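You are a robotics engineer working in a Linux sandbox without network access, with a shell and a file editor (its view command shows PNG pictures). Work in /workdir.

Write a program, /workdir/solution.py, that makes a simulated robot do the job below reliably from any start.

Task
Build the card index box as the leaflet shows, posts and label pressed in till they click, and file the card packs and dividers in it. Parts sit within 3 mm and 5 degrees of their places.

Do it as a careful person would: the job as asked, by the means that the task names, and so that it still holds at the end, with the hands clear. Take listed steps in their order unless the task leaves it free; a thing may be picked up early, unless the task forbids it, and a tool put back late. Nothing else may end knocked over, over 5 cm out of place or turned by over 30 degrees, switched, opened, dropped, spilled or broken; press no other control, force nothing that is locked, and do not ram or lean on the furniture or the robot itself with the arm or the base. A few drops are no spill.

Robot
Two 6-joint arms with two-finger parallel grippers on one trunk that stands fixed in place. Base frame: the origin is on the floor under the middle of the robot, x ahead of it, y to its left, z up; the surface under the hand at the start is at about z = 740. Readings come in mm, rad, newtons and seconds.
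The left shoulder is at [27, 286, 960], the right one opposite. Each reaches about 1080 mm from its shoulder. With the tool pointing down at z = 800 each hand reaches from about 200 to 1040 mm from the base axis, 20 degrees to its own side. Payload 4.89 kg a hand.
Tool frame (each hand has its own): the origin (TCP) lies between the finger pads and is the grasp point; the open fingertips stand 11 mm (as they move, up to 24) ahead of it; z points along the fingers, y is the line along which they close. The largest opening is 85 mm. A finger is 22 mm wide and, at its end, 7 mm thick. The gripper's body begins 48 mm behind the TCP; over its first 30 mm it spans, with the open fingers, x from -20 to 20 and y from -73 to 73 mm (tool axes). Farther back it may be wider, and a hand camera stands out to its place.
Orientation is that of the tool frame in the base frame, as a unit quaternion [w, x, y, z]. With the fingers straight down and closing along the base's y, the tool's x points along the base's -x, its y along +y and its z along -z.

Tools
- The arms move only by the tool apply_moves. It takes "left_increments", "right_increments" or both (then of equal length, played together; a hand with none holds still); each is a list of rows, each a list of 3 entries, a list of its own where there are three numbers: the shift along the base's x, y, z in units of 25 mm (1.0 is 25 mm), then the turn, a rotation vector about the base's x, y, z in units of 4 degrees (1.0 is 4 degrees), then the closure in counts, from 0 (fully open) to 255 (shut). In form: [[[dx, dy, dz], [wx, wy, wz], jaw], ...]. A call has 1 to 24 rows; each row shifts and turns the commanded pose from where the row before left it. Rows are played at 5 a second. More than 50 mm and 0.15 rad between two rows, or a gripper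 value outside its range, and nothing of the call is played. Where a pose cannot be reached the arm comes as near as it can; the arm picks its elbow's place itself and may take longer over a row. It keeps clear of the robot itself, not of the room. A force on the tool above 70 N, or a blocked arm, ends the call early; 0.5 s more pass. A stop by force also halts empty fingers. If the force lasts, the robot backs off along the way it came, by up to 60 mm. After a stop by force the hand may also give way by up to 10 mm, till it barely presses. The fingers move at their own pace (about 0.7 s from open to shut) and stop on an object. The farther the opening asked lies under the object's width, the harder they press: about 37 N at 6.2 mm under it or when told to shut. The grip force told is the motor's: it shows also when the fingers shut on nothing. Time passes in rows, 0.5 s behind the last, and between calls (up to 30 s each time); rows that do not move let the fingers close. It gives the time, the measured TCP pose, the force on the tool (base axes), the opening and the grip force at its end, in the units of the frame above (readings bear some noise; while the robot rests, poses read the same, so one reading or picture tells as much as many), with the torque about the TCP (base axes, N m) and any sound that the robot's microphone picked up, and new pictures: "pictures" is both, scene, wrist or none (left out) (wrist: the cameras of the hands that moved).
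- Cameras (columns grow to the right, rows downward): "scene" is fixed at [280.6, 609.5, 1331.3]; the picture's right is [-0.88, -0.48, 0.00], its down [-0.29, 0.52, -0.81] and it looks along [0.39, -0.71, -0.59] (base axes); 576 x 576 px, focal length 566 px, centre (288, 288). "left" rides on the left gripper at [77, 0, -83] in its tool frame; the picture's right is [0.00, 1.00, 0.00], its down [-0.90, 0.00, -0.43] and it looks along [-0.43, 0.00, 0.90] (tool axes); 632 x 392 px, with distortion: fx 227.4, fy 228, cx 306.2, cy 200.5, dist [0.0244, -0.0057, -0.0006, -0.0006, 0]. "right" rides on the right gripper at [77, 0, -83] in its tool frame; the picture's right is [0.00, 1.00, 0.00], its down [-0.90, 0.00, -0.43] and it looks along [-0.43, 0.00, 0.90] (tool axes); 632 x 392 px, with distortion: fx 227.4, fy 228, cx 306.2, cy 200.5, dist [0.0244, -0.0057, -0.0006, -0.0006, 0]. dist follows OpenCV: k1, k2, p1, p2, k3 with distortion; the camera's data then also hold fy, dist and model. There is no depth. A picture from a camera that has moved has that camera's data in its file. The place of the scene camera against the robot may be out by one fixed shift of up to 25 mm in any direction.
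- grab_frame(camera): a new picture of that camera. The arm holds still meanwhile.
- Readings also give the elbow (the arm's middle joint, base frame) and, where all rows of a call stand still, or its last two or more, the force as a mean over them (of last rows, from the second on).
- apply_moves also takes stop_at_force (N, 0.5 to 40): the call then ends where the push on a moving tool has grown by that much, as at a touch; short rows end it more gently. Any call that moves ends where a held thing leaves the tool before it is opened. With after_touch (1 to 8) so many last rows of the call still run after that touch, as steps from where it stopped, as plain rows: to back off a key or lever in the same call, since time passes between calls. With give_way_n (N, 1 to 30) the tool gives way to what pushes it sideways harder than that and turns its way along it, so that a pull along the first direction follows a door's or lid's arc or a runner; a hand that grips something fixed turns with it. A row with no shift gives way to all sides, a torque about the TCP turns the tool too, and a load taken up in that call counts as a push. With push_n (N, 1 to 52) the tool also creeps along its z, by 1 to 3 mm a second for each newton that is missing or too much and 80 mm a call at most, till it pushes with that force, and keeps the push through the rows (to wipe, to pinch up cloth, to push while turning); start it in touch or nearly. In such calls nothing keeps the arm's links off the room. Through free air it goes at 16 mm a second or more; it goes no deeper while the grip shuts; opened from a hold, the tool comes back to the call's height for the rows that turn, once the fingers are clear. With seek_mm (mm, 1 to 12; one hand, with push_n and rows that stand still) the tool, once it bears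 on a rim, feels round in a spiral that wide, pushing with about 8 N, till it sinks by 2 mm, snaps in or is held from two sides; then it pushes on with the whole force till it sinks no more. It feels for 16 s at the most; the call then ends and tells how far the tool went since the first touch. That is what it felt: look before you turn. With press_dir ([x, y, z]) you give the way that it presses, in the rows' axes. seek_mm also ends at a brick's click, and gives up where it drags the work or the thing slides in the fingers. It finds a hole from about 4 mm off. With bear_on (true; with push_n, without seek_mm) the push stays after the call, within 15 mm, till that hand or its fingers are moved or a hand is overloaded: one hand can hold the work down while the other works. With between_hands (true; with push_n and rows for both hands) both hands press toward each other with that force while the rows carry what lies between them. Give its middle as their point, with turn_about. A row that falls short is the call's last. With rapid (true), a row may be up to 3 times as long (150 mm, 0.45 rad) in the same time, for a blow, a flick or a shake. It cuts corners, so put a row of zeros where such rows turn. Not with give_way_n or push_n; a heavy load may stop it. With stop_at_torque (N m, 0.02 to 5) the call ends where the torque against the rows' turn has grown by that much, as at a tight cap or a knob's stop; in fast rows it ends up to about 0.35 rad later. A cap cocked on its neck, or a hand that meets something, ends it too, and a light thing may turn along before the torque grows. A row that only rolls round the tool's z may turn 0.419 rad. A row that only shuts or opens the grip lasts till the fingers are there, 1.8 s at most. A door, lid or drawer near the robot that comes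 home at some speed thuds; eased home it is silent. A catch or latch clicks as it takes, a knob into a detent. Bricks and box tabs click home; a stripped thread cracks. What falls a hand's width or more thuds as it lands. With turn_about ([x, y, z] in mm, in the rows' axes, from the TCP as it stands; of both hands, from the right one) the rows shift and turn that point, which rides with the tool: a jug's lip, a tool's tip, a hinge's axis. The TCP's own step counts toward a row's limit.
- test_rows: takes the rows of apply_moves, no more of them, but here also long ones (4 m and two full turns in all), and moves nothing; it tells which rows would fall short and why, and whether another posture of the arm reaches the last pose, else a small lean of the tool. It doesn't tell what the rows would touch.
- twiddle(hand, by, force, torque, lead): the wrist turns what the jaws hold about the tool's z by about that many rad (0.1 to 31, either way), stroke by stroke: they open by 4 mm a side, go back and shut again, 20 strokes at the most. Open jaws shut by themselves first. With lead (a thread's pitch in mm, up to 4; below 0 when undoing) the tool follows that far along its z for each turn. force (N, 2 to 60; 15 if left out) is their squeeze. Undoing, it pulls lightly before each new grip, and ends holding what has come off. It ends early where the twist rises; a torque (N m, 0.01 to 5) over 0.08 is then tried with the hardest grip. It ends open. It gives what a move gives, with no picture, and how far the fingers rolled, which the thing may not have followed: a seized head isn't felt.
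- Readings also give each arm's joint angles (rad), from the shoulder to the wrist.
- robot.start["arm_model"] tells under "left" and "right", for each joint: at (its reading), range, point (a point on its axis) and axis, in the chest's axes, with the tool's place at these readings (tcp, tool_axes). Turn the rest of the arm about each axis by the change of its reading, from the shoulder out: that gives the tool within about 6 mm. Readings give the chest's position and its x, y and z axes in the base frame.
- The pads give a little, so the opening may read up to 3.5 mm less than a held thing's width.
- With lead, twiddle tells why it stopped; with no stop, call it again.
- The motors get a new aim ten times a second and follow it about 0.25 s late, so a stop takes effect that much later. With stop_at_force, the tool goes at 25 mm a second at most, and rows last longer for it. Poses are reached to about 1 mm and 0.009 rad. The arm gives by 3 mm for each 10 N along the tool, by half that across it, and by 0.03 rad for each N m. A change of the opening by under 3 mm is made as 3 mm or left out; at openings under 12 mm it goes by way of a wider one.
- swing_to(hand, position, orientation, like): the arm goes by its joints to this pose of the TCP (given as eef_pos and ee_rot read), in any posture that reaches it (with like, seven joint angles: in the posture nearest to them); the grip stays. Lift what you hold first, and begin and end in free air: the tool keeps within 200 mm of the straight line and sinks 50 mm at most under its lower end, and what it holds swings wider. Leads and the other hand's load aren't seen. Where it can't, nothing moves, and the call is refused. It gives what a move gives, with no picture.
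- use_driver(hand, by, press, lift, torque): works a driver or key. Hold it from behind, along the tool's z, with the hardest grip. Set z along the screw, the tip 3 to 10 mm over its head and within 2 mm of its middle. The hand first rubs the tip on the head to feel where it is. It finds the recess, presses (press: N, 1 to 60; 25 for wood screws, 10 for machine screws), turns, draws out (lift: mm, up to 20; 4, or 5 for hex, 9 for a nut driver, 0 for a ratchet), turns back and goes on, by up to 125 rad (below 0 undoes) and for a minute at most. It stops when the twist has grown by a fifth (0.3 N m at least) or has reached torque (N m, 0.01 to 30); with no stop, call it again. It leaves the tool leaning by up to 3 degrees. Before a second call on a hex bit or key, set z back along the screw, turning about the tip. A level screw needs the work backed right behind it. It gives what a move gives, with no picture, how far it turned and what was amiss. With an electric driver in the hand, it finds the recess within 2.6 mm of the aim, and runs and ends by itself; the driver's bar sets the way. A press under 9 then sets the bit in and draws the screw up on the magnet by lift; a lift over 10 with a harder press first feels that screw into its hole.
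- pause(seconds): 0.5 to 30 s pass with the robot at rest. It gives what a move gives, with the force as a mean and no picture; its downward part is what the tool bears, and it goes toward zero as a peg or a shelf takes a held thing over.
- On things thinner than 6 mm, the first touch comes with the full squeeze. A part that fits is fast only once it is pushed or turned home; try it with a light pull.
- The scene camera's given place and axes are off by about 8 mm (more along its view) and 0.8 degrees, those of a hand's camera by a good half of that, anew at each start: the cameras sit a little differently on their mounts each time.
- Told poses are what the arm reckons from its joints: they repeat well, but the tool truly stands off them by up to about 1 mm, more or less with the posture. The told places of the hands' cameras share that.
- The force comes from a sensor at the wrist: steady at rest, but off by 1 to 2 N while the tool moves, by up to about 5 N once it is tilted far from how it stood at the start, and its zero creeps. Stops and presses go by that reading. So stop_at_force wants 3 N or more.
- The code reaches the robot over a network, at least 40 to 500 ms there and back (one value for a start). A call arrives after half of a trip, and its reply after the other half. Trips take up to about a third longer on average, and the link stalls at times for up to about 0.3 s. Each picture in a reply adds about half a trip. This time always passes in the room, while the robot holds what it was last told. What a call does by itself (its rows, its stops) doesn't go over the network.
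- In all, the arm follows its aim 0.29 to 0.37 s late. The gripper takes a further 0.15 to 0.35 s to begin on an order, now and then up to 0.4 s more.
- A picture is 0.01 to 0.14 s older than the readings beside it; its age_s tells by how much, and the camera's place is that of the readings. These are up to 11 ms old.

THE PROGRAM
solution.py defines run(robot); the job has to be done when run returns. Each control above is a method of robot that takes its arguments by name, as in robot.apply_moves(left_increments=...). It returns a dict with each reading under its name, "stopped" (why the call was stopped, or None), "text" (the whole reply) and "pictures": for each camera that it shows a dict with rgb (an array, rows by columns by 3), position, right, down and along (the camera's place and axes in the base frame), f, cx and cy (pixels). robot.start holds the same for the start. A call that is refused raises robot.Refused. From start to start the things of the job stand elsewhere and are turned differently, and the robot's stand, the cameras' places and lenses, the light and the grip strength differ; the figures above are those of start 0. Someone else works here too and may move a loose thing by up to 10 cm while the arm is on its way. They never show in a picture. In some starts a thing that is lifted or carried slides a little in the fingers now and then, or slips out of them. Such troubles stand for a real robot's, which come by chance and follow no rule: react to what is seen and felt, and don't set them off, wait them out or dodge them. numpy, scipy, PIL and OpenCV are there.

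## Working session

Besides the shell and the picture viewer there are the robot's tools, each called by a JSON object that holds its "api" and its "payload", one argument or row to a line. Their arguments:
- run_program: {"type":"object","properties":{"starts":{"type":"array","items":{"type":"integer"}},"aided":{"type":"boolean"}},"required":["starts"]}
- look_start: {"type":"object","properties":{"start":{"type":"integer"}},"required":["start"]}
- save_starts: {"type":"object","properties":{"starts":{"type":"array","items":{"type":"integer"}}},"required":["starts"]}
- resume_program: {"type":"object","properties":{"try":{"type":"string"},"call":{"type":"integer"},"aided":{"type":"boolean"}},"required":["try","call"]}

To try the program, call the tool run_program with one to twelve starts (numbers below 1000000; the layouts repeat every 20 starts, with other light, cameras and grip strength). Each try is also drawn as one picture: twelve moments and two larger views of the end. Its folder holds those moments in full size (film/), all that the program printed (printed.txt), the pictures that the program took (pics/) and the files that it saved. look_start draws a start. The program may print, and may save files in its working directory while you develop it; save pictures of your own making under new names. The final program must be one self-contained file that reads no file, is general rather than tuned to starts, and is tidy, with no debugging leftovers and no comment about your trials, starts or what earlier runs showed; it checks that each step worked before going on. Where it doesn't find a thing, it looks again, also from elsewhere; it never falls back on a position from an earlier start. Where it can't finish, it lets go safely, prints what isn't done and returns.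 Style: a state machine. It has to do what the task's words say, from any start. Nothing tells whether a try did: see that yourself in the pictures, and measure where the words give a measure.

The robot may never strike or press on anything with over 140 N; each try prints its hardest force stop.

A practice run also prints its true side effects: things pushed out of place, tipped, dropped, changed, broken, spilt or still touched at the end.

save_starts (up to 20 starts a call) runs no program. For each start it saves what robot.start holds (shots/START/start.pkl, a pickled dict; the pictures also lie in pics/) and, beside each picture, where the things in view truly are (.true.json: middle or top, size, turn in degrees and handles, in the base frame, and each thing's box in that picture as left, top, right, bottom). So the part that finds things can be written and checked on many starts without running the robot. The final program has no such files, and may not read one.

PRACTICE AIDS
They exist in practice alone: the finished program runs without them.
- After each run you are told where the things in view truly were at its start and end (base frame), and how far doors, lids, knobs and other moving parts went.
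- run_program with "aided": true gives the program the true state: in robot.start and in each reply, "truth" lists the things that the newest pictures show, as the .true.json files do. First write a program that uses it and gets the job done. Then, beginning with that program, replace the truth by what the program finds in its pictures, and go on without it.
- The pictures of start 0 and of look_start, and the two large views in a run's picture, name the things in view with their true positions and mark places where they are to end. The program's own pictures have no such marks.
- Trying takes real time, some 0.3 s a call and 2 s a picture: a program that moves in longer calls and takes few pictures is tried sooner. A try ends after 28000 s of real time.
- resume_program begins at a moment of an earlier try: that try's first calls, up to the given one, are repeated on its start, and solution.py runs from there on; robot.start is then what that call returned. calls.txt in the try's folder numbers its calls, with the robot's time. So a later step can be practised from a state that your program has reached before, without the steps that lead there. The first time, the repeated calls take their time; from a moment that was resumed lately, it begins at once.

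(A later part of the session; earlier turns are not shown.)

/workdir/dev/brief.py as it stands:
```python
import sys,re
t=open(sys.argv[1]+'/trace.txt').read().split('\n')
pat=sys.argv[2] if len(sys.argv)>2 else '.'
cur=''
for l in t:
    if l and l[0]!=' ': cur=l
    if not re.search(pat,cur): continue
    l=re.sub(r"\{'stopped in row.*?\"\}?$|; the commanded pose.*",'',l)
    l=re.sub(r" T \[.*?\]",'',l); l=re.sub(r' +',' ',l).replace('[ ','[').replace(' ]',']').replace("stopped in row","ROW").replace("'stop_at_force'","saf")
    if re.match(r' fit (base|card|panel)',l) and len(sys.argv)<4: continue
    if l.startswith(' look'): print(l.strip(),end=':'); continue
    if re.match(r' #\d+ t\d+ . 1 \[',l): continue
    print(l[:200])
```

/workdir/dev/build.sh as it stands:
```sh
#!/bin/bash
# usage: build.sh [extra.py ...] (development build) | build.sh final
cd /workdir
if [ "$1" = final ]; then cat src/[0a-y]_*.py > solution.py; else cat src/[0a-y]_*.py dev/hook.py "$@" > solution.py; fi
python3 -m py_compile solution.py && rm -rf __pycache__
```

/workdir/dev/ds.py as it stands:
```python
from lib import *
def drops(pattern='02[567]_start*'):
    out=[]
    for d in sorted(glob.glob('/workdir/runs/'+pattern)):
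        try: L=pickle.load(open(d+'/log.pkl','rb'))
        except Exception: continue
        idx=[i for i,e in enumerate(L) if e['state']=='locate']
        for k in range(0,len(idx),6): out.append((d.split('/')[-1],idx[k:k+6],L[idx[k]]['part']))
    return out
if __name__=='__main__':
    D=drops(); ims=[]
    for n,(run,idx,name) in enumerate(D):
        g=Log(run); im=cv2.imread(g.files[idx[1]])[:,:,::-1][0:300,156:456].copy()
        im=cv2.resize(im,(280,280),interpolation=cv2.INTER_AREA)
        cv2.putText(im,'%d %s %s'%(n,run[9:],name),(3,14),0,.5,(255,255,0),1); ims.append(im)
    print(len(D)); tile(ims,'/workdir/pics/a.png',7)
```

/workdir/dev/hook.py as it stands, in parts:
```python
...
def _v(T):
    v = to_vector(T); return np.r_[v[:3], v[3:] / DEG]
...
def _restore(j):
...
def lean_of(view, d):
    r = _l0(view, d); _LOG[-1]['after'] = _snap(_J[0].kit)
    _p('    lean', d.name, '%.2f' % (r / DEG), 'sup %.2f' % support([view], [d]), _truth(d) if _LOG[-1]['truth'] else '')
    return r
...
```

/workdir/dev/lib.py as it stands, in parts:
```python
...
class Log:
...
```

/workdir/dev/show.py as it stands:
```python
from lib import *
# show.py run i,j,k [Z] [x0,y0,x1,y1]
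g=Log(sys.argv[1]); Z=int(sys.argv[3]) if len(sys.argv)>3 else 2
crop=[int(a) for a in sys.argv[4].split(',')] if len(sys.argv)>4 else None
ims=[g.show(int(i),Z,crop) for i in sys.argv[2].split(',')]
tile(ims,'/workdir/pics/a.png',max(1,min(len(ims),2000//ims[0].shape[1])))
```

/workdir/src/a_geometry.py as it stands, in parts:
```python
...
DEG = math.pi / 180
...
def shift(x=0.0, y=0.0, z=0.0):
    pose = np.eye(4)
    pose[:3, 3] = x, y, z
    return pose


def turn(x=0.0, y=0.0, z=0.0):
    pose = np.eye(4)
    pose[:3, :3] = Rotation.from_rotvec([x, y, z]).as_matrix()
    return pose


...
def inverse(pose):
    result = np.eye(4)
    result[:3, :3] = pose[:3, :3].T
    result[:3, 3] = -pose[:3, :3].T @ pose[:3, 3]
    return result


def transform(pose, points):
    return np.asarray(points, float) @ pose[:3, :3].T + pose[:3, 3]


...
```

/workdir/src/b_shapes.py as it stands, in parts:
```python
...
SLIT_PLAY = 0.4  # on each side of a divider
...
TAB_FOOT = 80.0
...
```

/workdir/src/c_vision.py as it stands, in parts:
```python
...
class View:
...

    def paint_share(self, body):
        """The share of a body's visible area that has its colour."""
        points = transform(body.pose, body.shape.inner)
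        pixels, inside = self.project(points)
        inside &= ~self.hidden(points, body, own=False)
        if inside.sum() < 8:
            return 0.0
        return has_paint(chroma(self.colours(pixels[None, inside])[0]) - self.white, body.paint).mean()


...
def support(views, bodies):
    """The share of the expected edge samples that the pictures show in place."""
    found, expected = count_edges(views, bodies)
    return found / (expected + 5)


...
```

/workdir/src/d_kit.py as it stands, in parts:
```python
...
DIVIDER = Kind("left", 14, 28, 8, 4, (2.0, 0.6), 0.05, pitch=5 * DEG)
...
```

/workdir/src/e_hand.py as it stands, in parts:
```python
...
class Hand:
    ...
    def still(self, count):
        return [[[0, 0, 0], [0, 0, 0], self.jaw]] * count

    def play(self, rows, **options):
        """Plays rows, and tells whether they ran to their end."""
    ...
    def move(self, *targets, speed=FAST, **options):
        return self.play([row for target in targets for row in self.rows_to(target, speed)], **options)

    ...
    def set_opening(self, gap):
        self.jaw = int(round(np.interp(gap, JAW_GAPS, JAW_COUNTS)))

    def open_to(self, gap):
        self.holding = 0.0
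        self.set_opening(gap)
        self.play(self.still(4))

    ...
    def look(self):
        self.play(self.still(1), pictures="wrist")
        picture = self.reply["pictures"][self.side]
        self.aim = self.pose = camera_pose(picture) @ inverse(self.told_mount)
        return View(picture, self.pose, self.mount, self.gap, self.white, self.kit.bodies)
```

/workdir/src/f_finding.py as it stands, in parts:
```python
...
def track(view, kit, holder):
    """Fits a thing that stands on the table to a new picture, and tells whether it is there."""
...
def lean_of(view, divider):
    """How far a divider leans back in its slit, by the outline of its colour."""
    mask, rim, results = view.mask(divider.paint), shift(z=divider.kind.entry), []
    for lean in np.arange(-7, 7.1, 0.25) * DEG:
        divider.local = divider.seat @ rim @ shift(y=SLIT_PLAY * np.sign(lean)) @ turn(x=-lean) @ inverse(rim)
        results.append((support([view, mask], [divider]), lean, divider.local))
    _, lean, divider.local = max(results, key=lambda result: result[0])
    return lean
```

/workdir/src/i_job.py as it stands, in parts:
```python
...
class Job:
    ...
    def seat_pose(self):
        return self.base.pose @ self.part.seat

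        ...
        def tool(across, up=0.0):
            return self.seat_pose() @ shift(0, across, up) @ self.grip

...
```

```bash
cd /workdir; python3 dev/brief.py runs/034_start13 '.' x 2>/dev/null | grep -v "^ fit base.*xx" | awk '/look 5/{p=1} p' | head -48 | cut -c1-150; grep -A1 look runs/034_start13/trace.txt | grep fit | tr -s ' ' | cut -c1-70
```

```text
 fit base 9 sup 0.77 [-0.12 0.07 -0.01 0. 0. -0. ]
 fit base 9 sup 0.80 [-0.07 -0.02 -0.04 0. -0. 0.07]
 fit base 9 sup 0.80 [ 0.15 -0.04 -0.01 0. 0. 0.03]
 fit base 9 sup 0.72 [-0.02 -0.07 -0.03 0. 0. -0.06]
 fit base 9 sup 0.79 [ 0.06 0.2 -0.04 0. 0. 0.15]
 fit base 9 sup 0.79 [ 0.03 -0.21 -0.03 0. 0. -0.08]
 fit base 9 sup 0.76 [-0.08 -0.06 -0.02 0. 0. -0.06]
 fit base 9 sup 0.22 [-0.19 2.21 -0. -0. 0. -1.27]
 fit base 9 sup 0.35 [-0.67 0.42 -0.01 0. -0. -0.22]
 fit base 9 sup 0.34 [-0.06 0.21 -0. 0. -0. 0.63]
 fit base 9 sup 0.34 [-0.42 0.47 -0. 0. -0. 0.56]
 fit base 9 sup 0.22 [ 1.62 1.49 0. 0. 0. -0.96]
 fit base 9 sup 0.33 [-2.51 1.93 -0.01 0. -0. -0.69]
 fit base 9 sup 0.31 [ 0.48 2.1 0.01 0. 0. -1. ]
 fit base 9 sup 0.24 [-1.2 -1.42 -0. 0. -0. -0.86]
 fit base 9 sup 0.28 [-2.38 -0.48 -0. 0. -0. -0.89]
 fit base 9 sup 0.31 [-2.48 -0.44 -0. -0. -0. -0.89]
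 fit base 9 sup 0.28 [-2.31 -0.43 0. -0. 0. -0.81]
 fit base 9 sup 0.30 [-2.86 -0.74 0. -0. 0. -0.73]
 fit base 9 sup 0.32 [ 1.54 -0.02 -0. -0. -0. -0.18]
 fit base 9 sup 0.26 [-2.14 -0.05 -0. -0. 0. 0.3 ]
 fit base 9 sup 0.29 [-2.31 1.17 0.02 -0. 0. -1.12]
 fit base 9 sup 0.36 [-3.16 1.08 0.01 -0. 0. -0.71]
 fit base 9 sup 0.32 [-2.38 1.02 0.02 -0. 0. -0.77]
 fit base 9 sup 0.33 [-1.53 -1.68 -0. -0. -0. 0.85]
```

```bash
cd /workdir; awk '/look 4$/{p=1} /look 7$/{p=0} p' runs/034_start13/trace.txt | grep "#" | sed "s/{'stopped in.*//; s/; the comm.*//" | tr -s ' ' | cut -c1-190
```

```text
 #559 t1299 l 6 {'stop_at_force': 6} [527.4 -23.6 855.9] e [ 0.25 -0.93 0.01] F [ 0.5 -0.1 -0.1] T [0.01 0.09 0. ] gap 28.0 0.0 
 #560 t1302 l 4 [527.3 -23.6 855.8] e [ 0.15 -0.93 -0.09] F [ 0.3 -0.4 0.1] T [0.06 0.06 0. ] gap 6.0 0.0 
 #561 t1303 l 2 [527.3 -23.6 855.8] e [ 0.15 -0.93 -0.09] F [-0.5 -0.2 0.1] T [ 0.03 -0.07 0.03] gap 6.0 0.0 
 #562 t1308 l 23 {'stop_at_torque': 0.05} [527.5 -23.7 856. ] e [ 0.35 -1.03 0.11] F [-0.2 0. -0.2] T [ 0. -0.05 0.05] gap 7.2 3.0 stopped in row 22 (left hand): the torque grew by the amoun
 #563 t1314 l 23 [527.5 -23.8 856.1] e [ 0. -0.1 0.1] F [-0.5 -0.2 0.4] T [ 0.01 -0.06 -0.02] gap 6.0 0.2 
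 #564 t1316 l 4 [527.5 -23.8 856.1] e [ 0. -0.1 0.1] F [-0.6 -0.1 0. ] T [ 0. -0.06 -0.02] gap 16.0 0.0 
 #565 t1318 l 4 [527.2 -23.6 876.2] e [-0.3 0.1 0.2] F [ 0. -0.1 -0.5] T [ 0.01 0.02 -0.03] gap 16.0 0.1 
 #566 t1320 l 2 [526.9 -22.7 881. ] e [-0.25 -0.03 0.11] F [-0.2 -0.1 0.2] T [ 0.01 -0.02 -0.03] gap 28.0 0.0 
 #567 t1323 l 12 [526.9 -22.7 880.9] e [-0.25 -0.03 0.01] F [-0.3 0. -0.2] T [-0.02 -0.04 -0.03] gap 28.0 0.1 
 #568 t1324 l 1 [526.9 -22.7 880.9] e [-0.25 -0.03 0.01] F [-0.1 -0.1 0. ] T [ 0. -0.01 -0.02] gap 28.0 0.1 
 #569 t1327 l 6 {'stop_at_force': 6} [527.7 -23.1 855.4] e [ 0.7 -0.45 -0.5 ] F [ 0.3 -0.4 -0.4] T [ 0.05 0.07 -0.01] gap 28.0 0.0 
 #570 t1330 l 4 [527.6 -23.1 855.7] e [ 0.6 -0.45 -0.2 ] F [ 0.7 -0.4 -0.4] T [ 0.04 0.12 -0.01] gap 6.4 0.0 
 #571 t1331 l 2 [527.6 -23.1 855.7] e [ 0.6 -0.45 -0.2 ] F [-0.2 -0.3 -0.3] T [ 0.04 -0.01 -0.01] gap 6.4 0.1 
 #572 t1332 l 1 [527.6 -23.1 855.7] e [ 1.17 -0.4 -0.2 ] F [ 0. -0.4 -0.4] T [ 0.05 0.01 -0.01] gap 6.4 0.0 
 #573 t1333 l 1 [526.4 -23.2 855.7] e [ 0.54 -0.44 -0.2 ] F [ 0.1 -0.3 -0.5] T [ 0.04 0.02 -0.02] gap 6.4 0.0 
 #574 t1334 l 1 [527.5 -23.1 855.5] e [ 1.02 -0.4 -0.4 ] F [-0.6 0.1 -0.8] T [-0.03 -0.09 -0.02] gap 6.4 0.0 
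 #575 t1336 l 1 [527.3 -23.2 855.7] e [ 1.27 -0.46 -0.2 ] F [-0.3 -0.4 -0.5] T [ 0.04 -0.04 -0.01] gap 6.4 0.1 
 #576 t1340 l 23 {'stop_at_torque': 0.05} [527.2 -23.1 855.8] e [ 1.17 -0.36 -0.1 ] F [-0.2 -0.4 -0.8] T [ 0.05 -0.04 -0.05] gap 7.2 3.0 stopped in row 18 (left hand): the torque grew by the
 #577 t1346 l 23 [527.2 -23.2 855.9] e [ 0. -0.1 0.1] F [-0.3 -0.3 -0.3] T [ 0.03 -0.04 0.01] gap 6.4 0.0 
 #578 t1348 l 4 [527.2 -23.2 855.9] e [ 0. -0.1 0.1] F [-0.4 -0.3 0.1] T [ 0.04 -0.06 0. ] gap 16.4 0.1 
 #579 t1350 l 4 [527. -23.2 876. ] e [-0.17 -0.12 0.2 ] F [ 0.5 -0.5 0.1] T [ 0.06 0.09 -0.01] gap 16.4 0.1 
 #580 t1351 l 2 [526.8 -23.2 880.7] e [-0.2 -0.55 -0.2 ] F [-0.3 -0.1 -0.1] T [ 0. -0.05 -0.02] gap 28.4 0.0 
 #581 t1355 l 12 [526.8 -23.2 880.7] e [-0.2 -0.55 -0.2 ] F [-0.5 0. -0.2] T [-0.02 -0.07 -0.02] gap 28.4 0.0 
 #582 t1356 l 1 [526.8 -23.2 880.7] e [-0.2 -0.55 -0.2 ] F [-0.2 0. 0. ] T [-0.02 -0.02 -0.01] gap 28.4 0.1 
 #583 t1359 l 5 {'stop_at_force': 6} [527.6 -22.8 856.1] e [ 0.63 -0.26 0.19] F [-0.3 0.5 0. ] T [-0.06 -0.03 0. ] gap 28.4 0.0 
 #584 t1361 l 4 [527.6 -22.8 856. ] e [ 0.63 -0.26 0.09] F [-0.4 0. 0. ] T [ 0.02 -0.05 0. ] gap 8.4 0.1 
 #585 t1362 l 2 [527.6 -22.8 856.1] e [ 0.63 -0.26 0.19] F [-0.4 0.3 0.4] T [-0.05 -0.05 -0.01] gap 8.8 0.0 
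 #586 t1364 l 1 [526.4 -22.8 855.8] e [ 0.04 -0.21 -0.11] F [0.2 0. 0.1] T [-0.01 0.05 -0.02] gap 8.4 0.1 
 #587 t1365 l 1 [526.7 -22.7 855.7] e [-0.24 -0.16 -0.21] F [-0.1 0.1 -0.2] T [-0.02 0.01 -0.01] gap 8.8 0.1 
 #588 t1366 l 1 [528.1 -22.6 856.2] e [ 0.89 -0.09 0.29] F [-0.7 0.1 0.2] T [-0.04 -0.08 0. ] gap 8.8 0.1 
 #589 t1367 l 1 [526.5 -22.8 856. ] e [ 0.41 -0.18 0.09] F [ 0.4 -0.5 0. ] T [ 0.07 0.07 -0.01] gap 8.8 0.0 
 #590 t1372 l 23 {'stop_at_torque': 0.1} [526.9 -22.8 856.1] e [ 0.81 -0.18 0.19] F [ 0.5 -0.3 -0.1] T [-0.01 -0.05 0.5 ] gap 8.8 25.1 stopped in row 19 (left hand): the torque grew by the a
 #591 t1373 l 14 [526.6 -22.8 855.8] e [-0.3 0. -0.3] F [-0.7 -0.1 -0.2] T [ 0.01 -0.09 -0.01] gap 6.8 0.0 stopped in row 2 (left hand): the held thing left the tool; 
 #592 t1375 l 4 [526.7 -22.8 855.9] e [0.1 0. 0.1] F [-0.5 0.2 0.1] T [-0.04 -0.07 -0.01] gap 16.0 0.2 
 #593 t1377 l 5 [526.6 -23. 876. ] e [ 0.05 -0.26 0.2 ] F [-0.1 -0.2 -0.9] T [ 0. 0. -0.04] gap 16.0 0.0 
 #594 t1378 l 3 [526.5 -22.8 881.1] e [-0.47 -0.26 0.19] F [ 0.2 0.2 -0.6] T [-0.05 0.03 -0.02] gap 28.0 0.0 
 #595 t1382 l 12 [526.6 -22.8 881.2] e [-0.37 -0.26 0.29] F [ 0.2 0.1 -0.8] T [-0.04 0.03 -0.02] gap 28.0 0.1 
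 #596 t1383 l 1 [526.6 -22.8 881.1] e [-0.37 -0.26 0.19] F [ 0.3 -0.1 -0.7] T [-0.02 0.05 -0.02] gap 28.0 0.0 
```

```bash
cd /workdir; cat > dev/x10.py <<'E'
def _lean(job):
    hand, part = job.hand, job.part
    hand.set_opening(28)
    hand.move(job.seat_pose() @ shift(0, 0, 25) @ job.grip, speed=6)
    hand.play(hand.still(12))
    view = hand.look(); assert track(view, job.kit, job.base)
    return lean_of(view, part) / DEG
def _try(job, gap, sign, limit, back, home):
    hand, part = job.hand, job.part
    seat = job.seat_pose(); tool = seat @ job.grip
    hand.move(tool, speed=5, stop_at_force=6)
    hand.open_to(gap)
    def off(): return transform(inverse(tool), transform(hand.pose, [0, 0, 14]))[1]
    def yaw(): return _v(inverse(tool) @ hand.pose)[5]
    touch = (gap - 2) / 22 / DEG
    hand.move(tool @ turn(z=sign * (touch - 3) * DEG))
    for k in range(home):
        e = off()
        if abs(e) < 0.35: break
        hand.move(shift(*tool[:3, 1] * -e) @ hand.aim)
    G = []
    for k in range(14):
        hand.move(hand.aim @ turn(z=sign * 0.6 * DEG)); G.append(hand.reply[hand.side + '_gripper_force'])
        if G[-1] > limit: break
    s = 'yaw %.1f off %.1f n %d G %s' % (yaw(), off(), len(G), G[-3:])
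    a = hand.aim
    hand.move(*(a @ turn(z=-sign * k * back * DEG) for k in range(1, round(6 / back) + 1)))
    hand.open_to(16)
    hand.move(hand.aim @ shift(z=-20), speed=5)
    return s
def _DEV(job):
    _restore(job); _lean(job)
    for rep in range(_REPS):
        for c in _CASES:
            s = _try(job, *c); print(c, s, '-> %.2f' % _lean(job))
E
cat > dev/m.py <<'E'
_RESUME=('031_start13', 507); _CAP=1500; _REPS=6
_CASES=[(6,1,0.8,0.25,3),(6,-1,0.8,0.25,3),(6,1,0.8,0.5,0),(6,-1,0.8,0.5,0)]
E
dev/build.sh dev/x10.py dev/m.py
```

```text
(no output)
```

{"api": "resume_program", "payload": {
  "try": "031_start13",
  "call": 507
}}

```text
start 13: the program ran to its end; ended at 1945 s after 429 calls; force stops 0; side effects: none; picture: runs/035_start13/film.png
truly, at the start (base frame, mm): index box base middle [577.0, -60.0, 748.0], turned -84.0 degrees; long box panel middle [480.0, 205.0, 775.0], turned -90.0 degrees; short box panel middle [522.0, 205.0, 775.0], turned -90.0 degrees; long box panel middle [564.0, 205.0, 775.0], turned -90.0 degrees; short box panel middle [606.0, 205.0, 775.0], turned -90.0 degrees; red divider middle [645.0, 205.0, 795.0], turned -90.0 degrees; blue divider middle [687.0, 205.0, 795.0], turned -90.0 degrees; green divider middle [729.0, 205.0, 795.0], turned -90.0 degrees; pink card pack middle [770.0, -334.0, 778.0], turned -84.0 degrees; blue card pack middle [663.0, -265.0, 784.0], turned -90.0 degrees; green card pack middle [607.0, -265.0, 784.0], turned -90.0 degrees; grooved corner post middle [545.0, -199.0, 780.0], turned -90.0 degrees; grooved corner post middle [545.0, -243.0, 780.0], turned -90.0 degrees; grooved corner post middle [545.0, -287.0, 780.0], turned -90.0 degrees; grooved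 corner post middle [545.0, -331.0, 780.0], turned -90.0 degrees; brass label holder middle [487.0, -265.0, 763.0], turned -90.0 degrees
truly, at the end (base frame, mm): index box base middle [574.0, -61.0, 748.0], turned -85.0 degrees; long box panel middle [643.0, -54.0, 785.0], turned -85.0 degrees; short box panel middle [575.0, 14.0, 785.0], turned 5.0 degrees; long box panel middle [520.0, -66.0, 785.0], turned -85.0 degrees; short box panel middle [589.0, -135.0, 785.0], turned -175.0 degrees; red divider middle [531.0, -65.0, 797.0], turned -84.0 degrees; blue divider middle [568.0, -62.0, 797.0], turned -85.0 degrees; green divider middle [607.0, -58.0, 797.0], turned -85.0 degrees; pink card pack middle [549.0, -64.0, 790.0], turned 95.0 degrees; blue card pack middle [585.0, -60.0, 790.0], turned -85.0 degrees; green card pack middle [621.0, -57.0, 790.0], turned -85.0 degrees; grooved corner post middle [636.0, 20.0, 782.0], turned -84.0 degrees; grooved corner post middle [650.0, -129.0, 782.0], turned -85.0 degrees; grooved corner post middle [513.0, 9.0, 782.0], turned -84.0 degrees; grooved corner post middle [527.0, -141.0, 782.0], turned -84.0 degrees; brass label holder middle [500.0, -68.0, 765.0], turned -85.0 degrees
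(6, 1, 0.8, 0.25, 3) yaw 11.7 off 0.1 n 8 G [0.5, 0.8, 1.4] -> -0.25
(6, -1, 0.8, 0.25, 3) yaw -11.6 off 0.3 n 7 G [0.4, 0.3, 1.0] -> -0.25
(6, 1, 0.8, 0.5, 0) yaw 11.9 off 0.5 n 8 G [0.0, 0.7, 1.8] -> -0.25
(6, -1, 0.8, 0.5, 0) yaw -11.6 off 0.3 n 7 G [0.1, 0.1, 0.9] -> -0.25
(6, 1, 0.8, 0.25, 3) yaw 11.7 off -0.5 n 7 G [0.0, 0.0, 0.9] -> -0.25
(6, -1, 0.8, 0.25, 3) yaw -13.1 off 0.3 n 10 G [0.2, 0.5, 1.4] -> -1.25
(6, 1, 0.8, 0.5, 0) yaw 14.5 off 0.4 n 12 G [0.5, 0.7, 5.3] -> -6.25
(6, -1, 0.8, 0.5, 0) yaw -9.5 off 0.0 n 4 G [0.0, 0.0, 1.1] -> -0.25
(6, 1, 0.8, 0.25, 3) yaw 14.9 off 0.1 n 12 G [0.1, 0.1, 1.5] -> -6.25
(6, -1, 0.8, 0.25, 3) yaw -12.2 off -0.1 n 8 G [0.1, 0.7, 1.0] -> -0.75
(6, 1, 0.8, 0.5, 0) yaw 13.8 off 0.9 n 11 G [0.6, 0.6, 1.4] -> -6.25
(6, -1, 0.8, 0.5, 0) yaw -14.4 off 0.2 n 12 G [0.0, 0.5, 5.9] -> -6.25
(6, 1, 0.8, 0.25, 3) yaw 9.7 off 0.4 n 4 G [0.1, 0.1, 1.1] -> 0.00
(6, -1, 0.8, 0.25, 3) yaw -12.9 off -0.1 n 10 G [0.1, 0.1, 27.9] -> 4.25
(6, 1, 0.8, 0.5, 0) yaw 11.4 off 1.2 n 7 G [0.1, 0.7, 0.9] -> -0.50
(6, -1, 0.8, 0.5, 0) yaw -10.9 off 0.4 n 6 G [0.0, 0.1, 1.0] -> -0.50
(6, 1, 0.8, 0.25, 3) yaw 12.4 off 0.0 n 8 G [0.8, 0.8, 1.6] -> 0.00
(6, -1, 0.8, 0.25, 3) yaw -11.5 off -0.7 n 7 G [0.6, 0.2, 1.1] -> -0.25
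(6, 1, 0.8, 0.5, 0) yaw 12.2 off 0.3 n 8 G [0.2, 0.1, 1.2] -> -0.25
(6, -1, 0.8, 0.5, 0) yaw -13.2 off 0.7 n 10 G [0.2, 0.8, 1.2] -> 4.25
(6, 1, 0.8, 0.25, 3) yaw 9.2 off 0.4 n 3 G [0.1, 0.1, 1.5] -> -6.25
(6, -1, 0.8, 0.25, 3) yaw -13.3 off -0.7 n 10 G [0.1, 0.2, 1.2] -> -0.25
(6, 1, 0.8, 0.5, 0) yaw 11.5 off 0.1 n 7 G [0.5, 0.7, 1.5] -> 0.00
(6, -1, 0.8, 0.5, 0) yaw -11.5 off -0.5 n 7 G [0.1, 0.8, 1.6] -> -0.25
cpu 23 s, 936 calls, 25 looks
```

```bash
cd /workdir; cat > dev/t25.py <<'E'
import glob,re,collections,numpy as np,sys
E={'post':8,'label':8,'panel':60,'pack':4,'divider':8}
sup=collections.defaultdict(list)
for d in sorted(glob.glob('/workdir/runs/%s_start*'%(sys.argv[1] if len(sys.argv)>1 else '0[1-3]*'))):
    try: t=open(d+'/trace.txt').read().split('\n')
    except: continue
    cur=''; out=[]; last=None; n=0; held=None
    for l in t+['END']:
        if l and l[0]!=' ':
            if cur.startswith('GAUGE') and last is not None and l.startswith('ALIGN'):
                k=[k for k in E if k in cur][0]; n+=1
                if abs(last-E[k])>1.2: out.append('%s %.1f (%s)'%(cur[6:].split('@')[0],last-E[k],held))
                elif held: sup[k].append(float(held))
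            if l.startswith('LOST'): out.append('LOST:%s'%cur.split('@')[0])
            cur=l; last=None
        m=re.match(r'\s+at \[(.*)\]',l)
        if m: last=float(m[1].split()[2])
        m=re.match(r'\s+fit (?!base).* 1 sup (\S+)',l)
        if m and cur.startswith('CARRY'): held=m[1]
    if n>3: print(d.split('/')[-1],n,'; '.join(out))
for k,v in sup.items(): print(k,len(v),np.percentile(v,[0,2,10,50]))
E
python3 dev/t25.py
```

```text
016_start10 14 
016_start11 11 label holder 8.5 (0.62); back panel 8.4 (0.86); right panel 3.6 (0.84)
016_start19 14 
016_start6 11 
016_start7 14 
016_start8 20 post 3 1.5 (0.80); back panel -3.2 (0.81); back panel 2.9 (0.79); front panel 5.4 (0.79); LOST:GRASP left panel; green pack 4.1 (0.92); LOST:GRASP blue pack; LOST:CARRY blue divider; LOST:GRASP blue divider; LOST:GRASP blue divider; LOST:GRASP blue divider; blue divider 44.6 (0.86); blue divider -1.3 (0.82)
018_start10 6 LOST:GRASP green pack; green pack 6.3 (0.89)
018_start19 5 
018_start7 6 
024_start100 15 pink pack -1.3 (0.92)
024_start103 15 
024_start107 15 
024_start114 9 post 2 -1.4 (0.87); LOST:GAUGE post 4
026_start1 6 
026_start15 6 back panel 3.8 (0.90)
026_start9 6 
027_start12 11 
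027_start18 11 
027_start4 11 
027_start5 11 
031_start114 15 front panel  7.1 (0.70); LOST:GRASP right panel 
031_start13 16 LOST:CHECK green divider ; LOST:CHECK green divider 
031_start15 13 LOST:CARRY post 1 ; label holder  4.9 (0.52); front panel  3.3 (0.86); left panel  7.0 (0.85); LOST:GRASP green divider ; green divider  -1.5 (0.83); LOST:GAUGE blue pack 
031_start2 24 post 4  1.8 (0.81); LOST:CARRY back panel ; LOST:LAY_DOWN back panel ; LOST:PICK_UP back panel ; back panel  6.6 (0.86)
post 95 [0.36   0.5464 0.66   0.82  ]
label 19 [0.5    0.5468 0.63   0.78  ]
panel 67 [0.25   0.3192 0.56   0.72  ]
pack 40 [0.6    0.6468 0.767  0.88  ]
divider 67 [0.45   0.5492 0.686  0.83  ]
```

```bash
cd /workdir; cat dev/inj.py; cat dev/flow.py; cat dev/t13.py | head -40; cat dev/t22.py | head -30; grep -E "^FIND" runs/031_start13/trace.txt | tr '\n' ' '
```

```text
# injected drops
_carry0 = Job.carry
def _carry(job):
    part, h = job.part, job.hand
    if part.name in _DROPPED or not any(w in part.name for w in DROP): return _carry0(job)
    _DROPPED.append(part.name)
    rng = np.random.default_rng(int(job.robot.start['right_eef_pos'][0] * 10) + int(job.robot.start['pictures']['left']['f'] * 100) + job.kit.parts.index(part))
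    target = job.tool_for(job.clear_height() - job.seat_pose()[2, 3])
    start = shift(z=target[2, 3] - h.aim[2, 3]) @ h.aim
    share = float(np.clip(rng.uniform(*SHARE), 0, 1))
    mid = start @ from_vector(to_vector(inverse(start) @ target) * share)
    mid[:3, 3] = start[:3, 3] + (target[:3, 3] - start[:3, 3]) * share
    h.move(start, mid)
    h.open_to(part.shape.size[1] + 8)
    _p('    dropped share %.2f' % share)
    raise Slipped
Job.carry = _carry
SHARE = (-0.1, 1.0)
_next0 = Job.next_step
def _next(job):
    for p in job.kit.parts:
        if any(w in p.name for w in SKIP): p.done = True
    return _next0(job)
Job.next_step = _next
SKIP = ()
import sys,glob,re
C={'CHECK':'K','CALIBRATE':'c','FINISH':'end','FEEL':'f','GAUGE':'g','SETTLE':'s','STRAIGHTEN':'u','FIND':'F','GRASP':'G','CARRY':'C','ALIGN':'A','INSERT':'I','RELEASE':'R','PRESS':'P','SEAT':'S','LOST':' !','LOCATE':'L','PICK_UP':'p','SHOW':'w','HAND_OVER':'h','DRAG':'d','LAY_DOWN':'y'}
for d in sorted(glob.glob('/workdir/runs/%s_start*'%sys.argv[1]),key=lambda d:int(d.split('start')[1])):
    out=[];cur=[];name=''
    for l in open(d+'/trace.txt'):
        if l[0]==' ' or not l.strip(): continue
        w=l.split()[:-1] if '@' in l else l.split()
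        if w[0]=='NEXT_STEP':
            if cur and ''.join(cur) not in ('FGCgAISRK','FGCgAISRPK','FGCgAISsRK','c'): out.append(name+':'+''.join(cur).replace('FGCgAISRK','.'))
            cur=[]; continue
        name=' '.join(w[1:]); cur.append(C.get(w[0],'('+w[0].lower()+')'))
    out.append(''.join(cur))
    print(d.split('_start')[1],' | '.join(out),'||',open(d+'/printed.txt').read().strip().replace('\n',' '))
from ds import *
import os
D=drops(); sel=[int(a) for a in sys.argv[2].split(',')] if len(sys.argv)>2 else range(len(D))
VS=[int(c) for c in sys.argv[1]]
R=pickle.load(open('found.pkl','rb')) if os.path.exists('found.pkl') else {}
def setup(n,VS):
    run,idx,name=D[n]; g=Log(run); views=[g.view(idx[k]) for k in VS]; K=g.kit; part=g.n[name]
    for m in range(n):
        if D[m][0]==run and R.get(m) is not None: g.n[D[m][2]].parent=None; g.n[D[m][2]].local=R[m]
    part.parent=part.local=None
    return g,views,K,part
def sc(views,part):
    L=part.local; part.local=None; C=[Clues(v,part) for v in views]; part.local=L
    print('   paint %.2f'%np.mean([c.paint_score(transform(L,part.shape.inner)) for c in C]),end=' ')
    return box_scores(C,(L@shift(*part.shape.middle))[None],part.shape.core)[0]/part.shape.core.sum()/len(views)
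def err(g,part):
    c=transform(part.pose,[0,0,part.shape.size[2]/2])
    T=[t for t in g.e['truth'] if sorted(t.get('size',[]))==sorted(part.shape.size.tolist())]
    t=min(T,key=lambda t:length(t['centre']-c)); tilt=math.acos(np.clip(part.pose[2,2],-1,1))/DEG
    return c-t['centre'],t['tilt'],tilt
if __name__=='__main__':
  ims=[]
  for n in sel:
    g,views,K,part=setup(n,VS); t0=time.time()
    ok=locate_in(views,part); part.last_seen=g.e['last']
    if ok:
        set_right_way_up(views,part)
        if part.shape.line: print('line %.3f %.3f'%(line_contrast(views,part,part.shape.line),line_contrast(views,part,part.shape.size[2]-part.shape.line)),end='')
    R[n]=part.local
    if ok: print(n,part.name,'%.1fs'%(time.time()-t0),'sup %.2f'%support(views,[part]),'score %.2f'%(sc(views,part)),'err %s tilt %s/%.0f'%err(g,part),'dist %.0f'%length((part.pose-g.e['last'])[:2,3]),flush=True)
    else: print(n,part.name,'NOT FOUND',flush=True)
  pickle.dump(R,open('found.pkl','wb'))
import sys; sys.argv=[sys.argv[0],'0']+sys.argv[1:]
from t13 import *
for n in sel:
    g,views,K,part=setup(n,[0]); part.local=R[n]
    if not K.panel_rack.known: K.panel_rack.local=shift(y=470)@K.card_rack.pose
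    K.back=K.card_rack.pose[0,3]+172
    H={}
    for s in ('left','right'):
        h=Hand.__new__(Hand); h.side=s; h.sign=1 if s=='left' else -1; h.kit=K; H[s]=h
    a=H[part.kind.side]; b=H['left' if a.side=='right' else 'right']; t0=time.time()
    G=plan_grip(a,b,part,[]); t1=time.time(); r=plan_drag(a,part)
    print(n,part.name,'grip',G and (G.width,meeting(a,b,part,G) is not None),'drag',r and (r[0][:3,3],round(heading(r[0])/DEG),r[1][:3,3]),'%.1f %.1f'%(t1-t0,time.time()-t1),end=' ')
    if r: part.local=r[1]@part.local; G=plan_grip(a,b,part,[]); print('then',G and (G.width,meeting(a,b,part,G) is not None),end='')
    print()
FIND post 1 @34 FIND post 2 @61 FIND post 3 @91 FIND post 4 @121 FIND label holder @144 FIND back panel @175 FIND front panel @197 FIND left panel @223 FIND right panel @244 FIND green pack @271 FIND green divider @298 FIND blue pack @352 FIND blue divider @383 FIND pink pack @443 FIND pink pack @447 FIND red divider @479 
```

```bash
cd /workdir/dev; cat > t26.py <<'E'
from lib import *
def best(view,d):
    mask, rim, R = view.mask(d.paint), shift(z=8), []
    for lean in np.arange(-7, 7.1, 0.5) * DEG:
        d.local = d.seat @ rim @ shift(y=SLIT_PLAY * np.sign(lean)) @ turn(x=-lean) @ inverse(rim)
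        R.append((support([view, mask], [d]), support([view],[d]), support([mask],[d]),lean/DEG,view.paint_share(d)))
    return np.array(max(R))
P=[];A=[]
for run in ['031_start13','031_start114','024_start100','024_start103','024_start107','031_start15','030_start12']:
    g=Log(run)
    for i,e in enumerate(g.L):
        if e['state']=='check' and ('divider' in e['part'] or 'pack' in e['part']):
            v=g.view(i)
            if 'divider' in e['part']:
                d=g.n[e['part']]; d.parent=g.kit.base; r=best(v,d); P.append(r); 
                if r[0]<.65: print('present',run,i,d.name,r)
            for d in g.kit.parts:
                if d.kind is DIVIDER and d.parent is g.kit.panel_rack and d.name!=e['part']:
                    d.parent=g.kit.base; r=best(v,d); A.append(r); d.parent=g.kit.panel_rack; d.local=d.slot
                    if r[0]>.35: print('absent',run,i,d.name,r)
                    break
print(len(P),np.percentile(P,[0,10,50],axis=0)); print(len(A),np.percentile(A,[50,90,100],axis=0))
E
python3 t26.py
```

```text
present 031_start13 73 blue divider [ 0.48  0.65  0.3  -6.    1.  ]
absent 031_start13 73 red divider [ 0.36  0.71  0.   -4.5   0.02]
present 031_start13 88 red divider [ 0.52  0.84  0.17 -2.    0.87]
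present 031_start13 103 blue divider [0.39 0.32 0.43 1.   0.87]
present 031_start13 105 green divider [0.6  0.83 0.34 2.   1.  ]
present 031_start13 115 green divider [ 0.51  0.72  0.27 -1.5   0.  ]
present 031_start13 131 red divider [ 0.47  0.83  0.09 -6.    1.  ]
present 031_start13 138 blue divider [0.4  0.51 0.28 0.5  0.93]
present 031_start13 141 green divider [0.52 0.55 0.46 0.5  1.  ]
present 031_start114 81 blue divider [0.6  0.52 0.65 4.   1.  ]
absent 031_start114 81 red divider [ 0.36  0.7   0.   -3.5   0.02]
absent 031_start114 95 red divider [ 0.37  0.48  0.23 -5.    0.13]
present 031_start114 99 red divider [0.52 0.63 0.37 4.5  0.9 ]
present 031_start114 103 blue divider [0.55 0.7  0.38 2.   0.65]
present 031_start114 105 green divider [0.51 0.67 0.33 1.   0.9 ]
present 024_start100 60 green divider [ 0.57  0.81  0.3  -5.    1.  ]
absent 024_start100 60 blue divider [ 0.38  0.74  0.   -2.5   0.  ]
present 024_start100 75 blue divider [0.54 0.63 0.43 2.   1.  ]
absent 024_start100 75 red divider [ 0.38  0.75  0.   -2.5   0.08]
present 024_start100 86 red divider [ 0.49  0.8   0.16 -2.    0.89]
present 024_start103 60 green divider [ 0.61  0.85  0.34 -6.    1.  ]
present 024_start103 83 blue divider [0.56 0.55 0.55 4.   1.  ]
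absent 024_start103 90 red divider [ 0.35  0.57  0.11 -5.    0.17]
present 024_start103 94 red divider [0.5  0.6  0.36 4.   0.94]
present 024_start107 60 green divider [ 0.54  0.81  0.24 -6.    1.  ]
absent 024_start107 71 red divider [ 0.37  0.72  0.   -3.5   0.  ]
present 024_start107 82 red divider [ 0.46  0.89  0.   -6.    1.  ]
present 030_start12 20 red divider [0.12 0.23 0.   4.   0.  ]
25 [[ 0.12  0.23  0.   -6.    0.  ]
 [ 0.43  0.51  0.12 -6.    0.73]
 [ 0.52  0.72  0.34  0.5   1.  ]]
28 [[ 0.3   0.52  0.   -4.    0.  ]
 [ 0.37  0.71  0.14  0.15  0.2 ]
 [ 0.38  0.75  0.23  6.    0.27]]
```

```bash
cd /workdir; python3 dev/show.py 031_start13 105,115,103,88,120,89 2 150,0,480,300
```

```text
(no output)
```

View /workdir/pics/a.png

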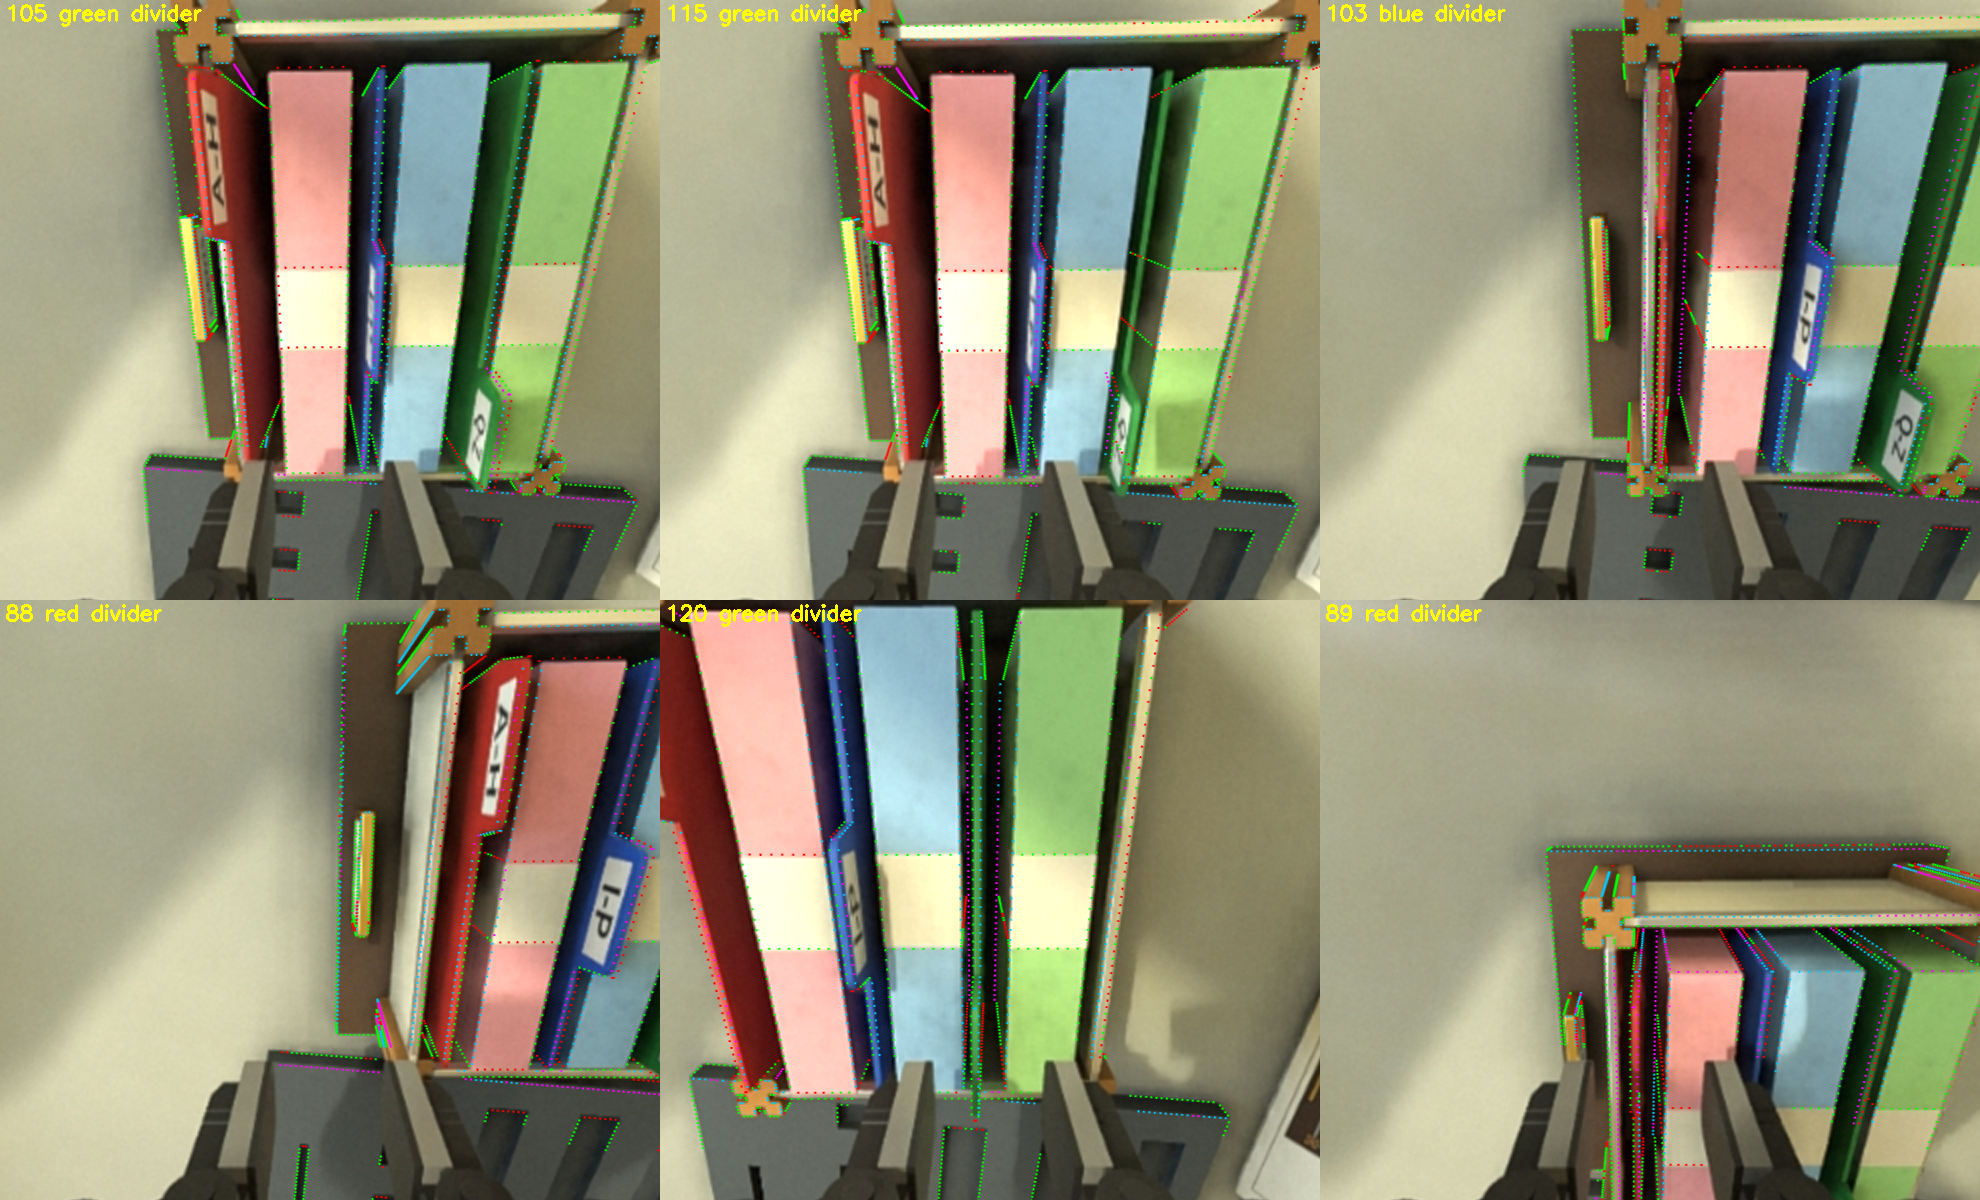

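```bash
cd /workdir; cp -r src src_031; python3 - <<'E'
import re
def sub(f,a,b,n=1):
    s=open(f).read(); assert s.count(a)>=1,(f,a); assert n!=1 or s.count(a)==1,(f,a,s.count(a)); open(f,'w').write(s.replace(a,b))
sub('src/c_vision.py','''    def paint_share(self, body):
        """The share of a body's visible area that has its colour."""
        points = transform(body.pose, body.shape.inner)
''','''    def paint_share(self, body, points=None):
        """The share of a body's visible area, or of some points on it, that has its colour."""
        points = transform(body.pose, body.shape.inner if points is None else points)
''')
sub('src/f_finding.py','''    _, lean, divider.local = max(results, key=lambda result: result[0])
    return lean
''','''    _, lean, divider.local = max(results, key=lambda result: result[0])
    return lean


def is_filed(view, divider):
    """Whether a divider stands in its slit.  Between two packs, only its top edge shows."""
    lean_of(view, divider)
    top = divider.shape.points[divider.shape.points[:, 2] >= TAB_FOOT]
    return view.paint_share(divider, top * [1, 0, 1]) > 0.6
''')
E
cd dev; cat > t26.py <<'E'
from lib import *
def best(view,d):
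    l=lean_of(view,d); top = d.shape.points[d.shape.points[:, 2] >= TAB_FOOT]
    return np.array([view.paint_share(d, top * [1, 0, 1]),l/DEG])
P=[];A=[]
for run in ['031_start13','031_start114','024_start100','024_start103','024_start107','031_start15']:
    g=Log(run)
    for i,e in enumerate(g.L):
        if e['state']=='check' and ('divider' in e['part'] or 'pack' in e['part']):
            v=g.view(i)
            if 'divider' in e['part']:
                d=g.n[e['part']]; d.parent=g.kit.base; r=best(v,d); P.append(r); 
                if r[0]<.85: print('present',run,i,d.name,r)
            for d in g.kit.parts:
                if d.kind is DIVIDER and d.parent is g.kit.panel_rack and d.name!=e['part']:
                    d.parent=g.kit.base; r=best(v,d); A.append(r); d.parent=g.kit.panel_rack; d.local=d.slot
                    if r[0]>.3: print('absent',run,i,d.name,r)
                    break
print(len(P),np.percentile(P,[0,10,50],axis=0)[:,0]); print(len(A),np.percentile(A,[50,90,100],axis=0)[:,0])
E
python3 t26.py
```

```text
absent 031_start114 77 blue divider [0.79 0.  ]
absent 031_start114 95 red divider [ 0.32 -4.75]
absent 024_start100 71 blue divider [ 0.59 -2.25]
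absent 024_start107 56 green divider [0.57 0.  ]
absent 024_start107 67 blue divider [0.79 0.  ]
24 [0.87 0.98 0.98]
27 [0.02 0.58 0.79]
```

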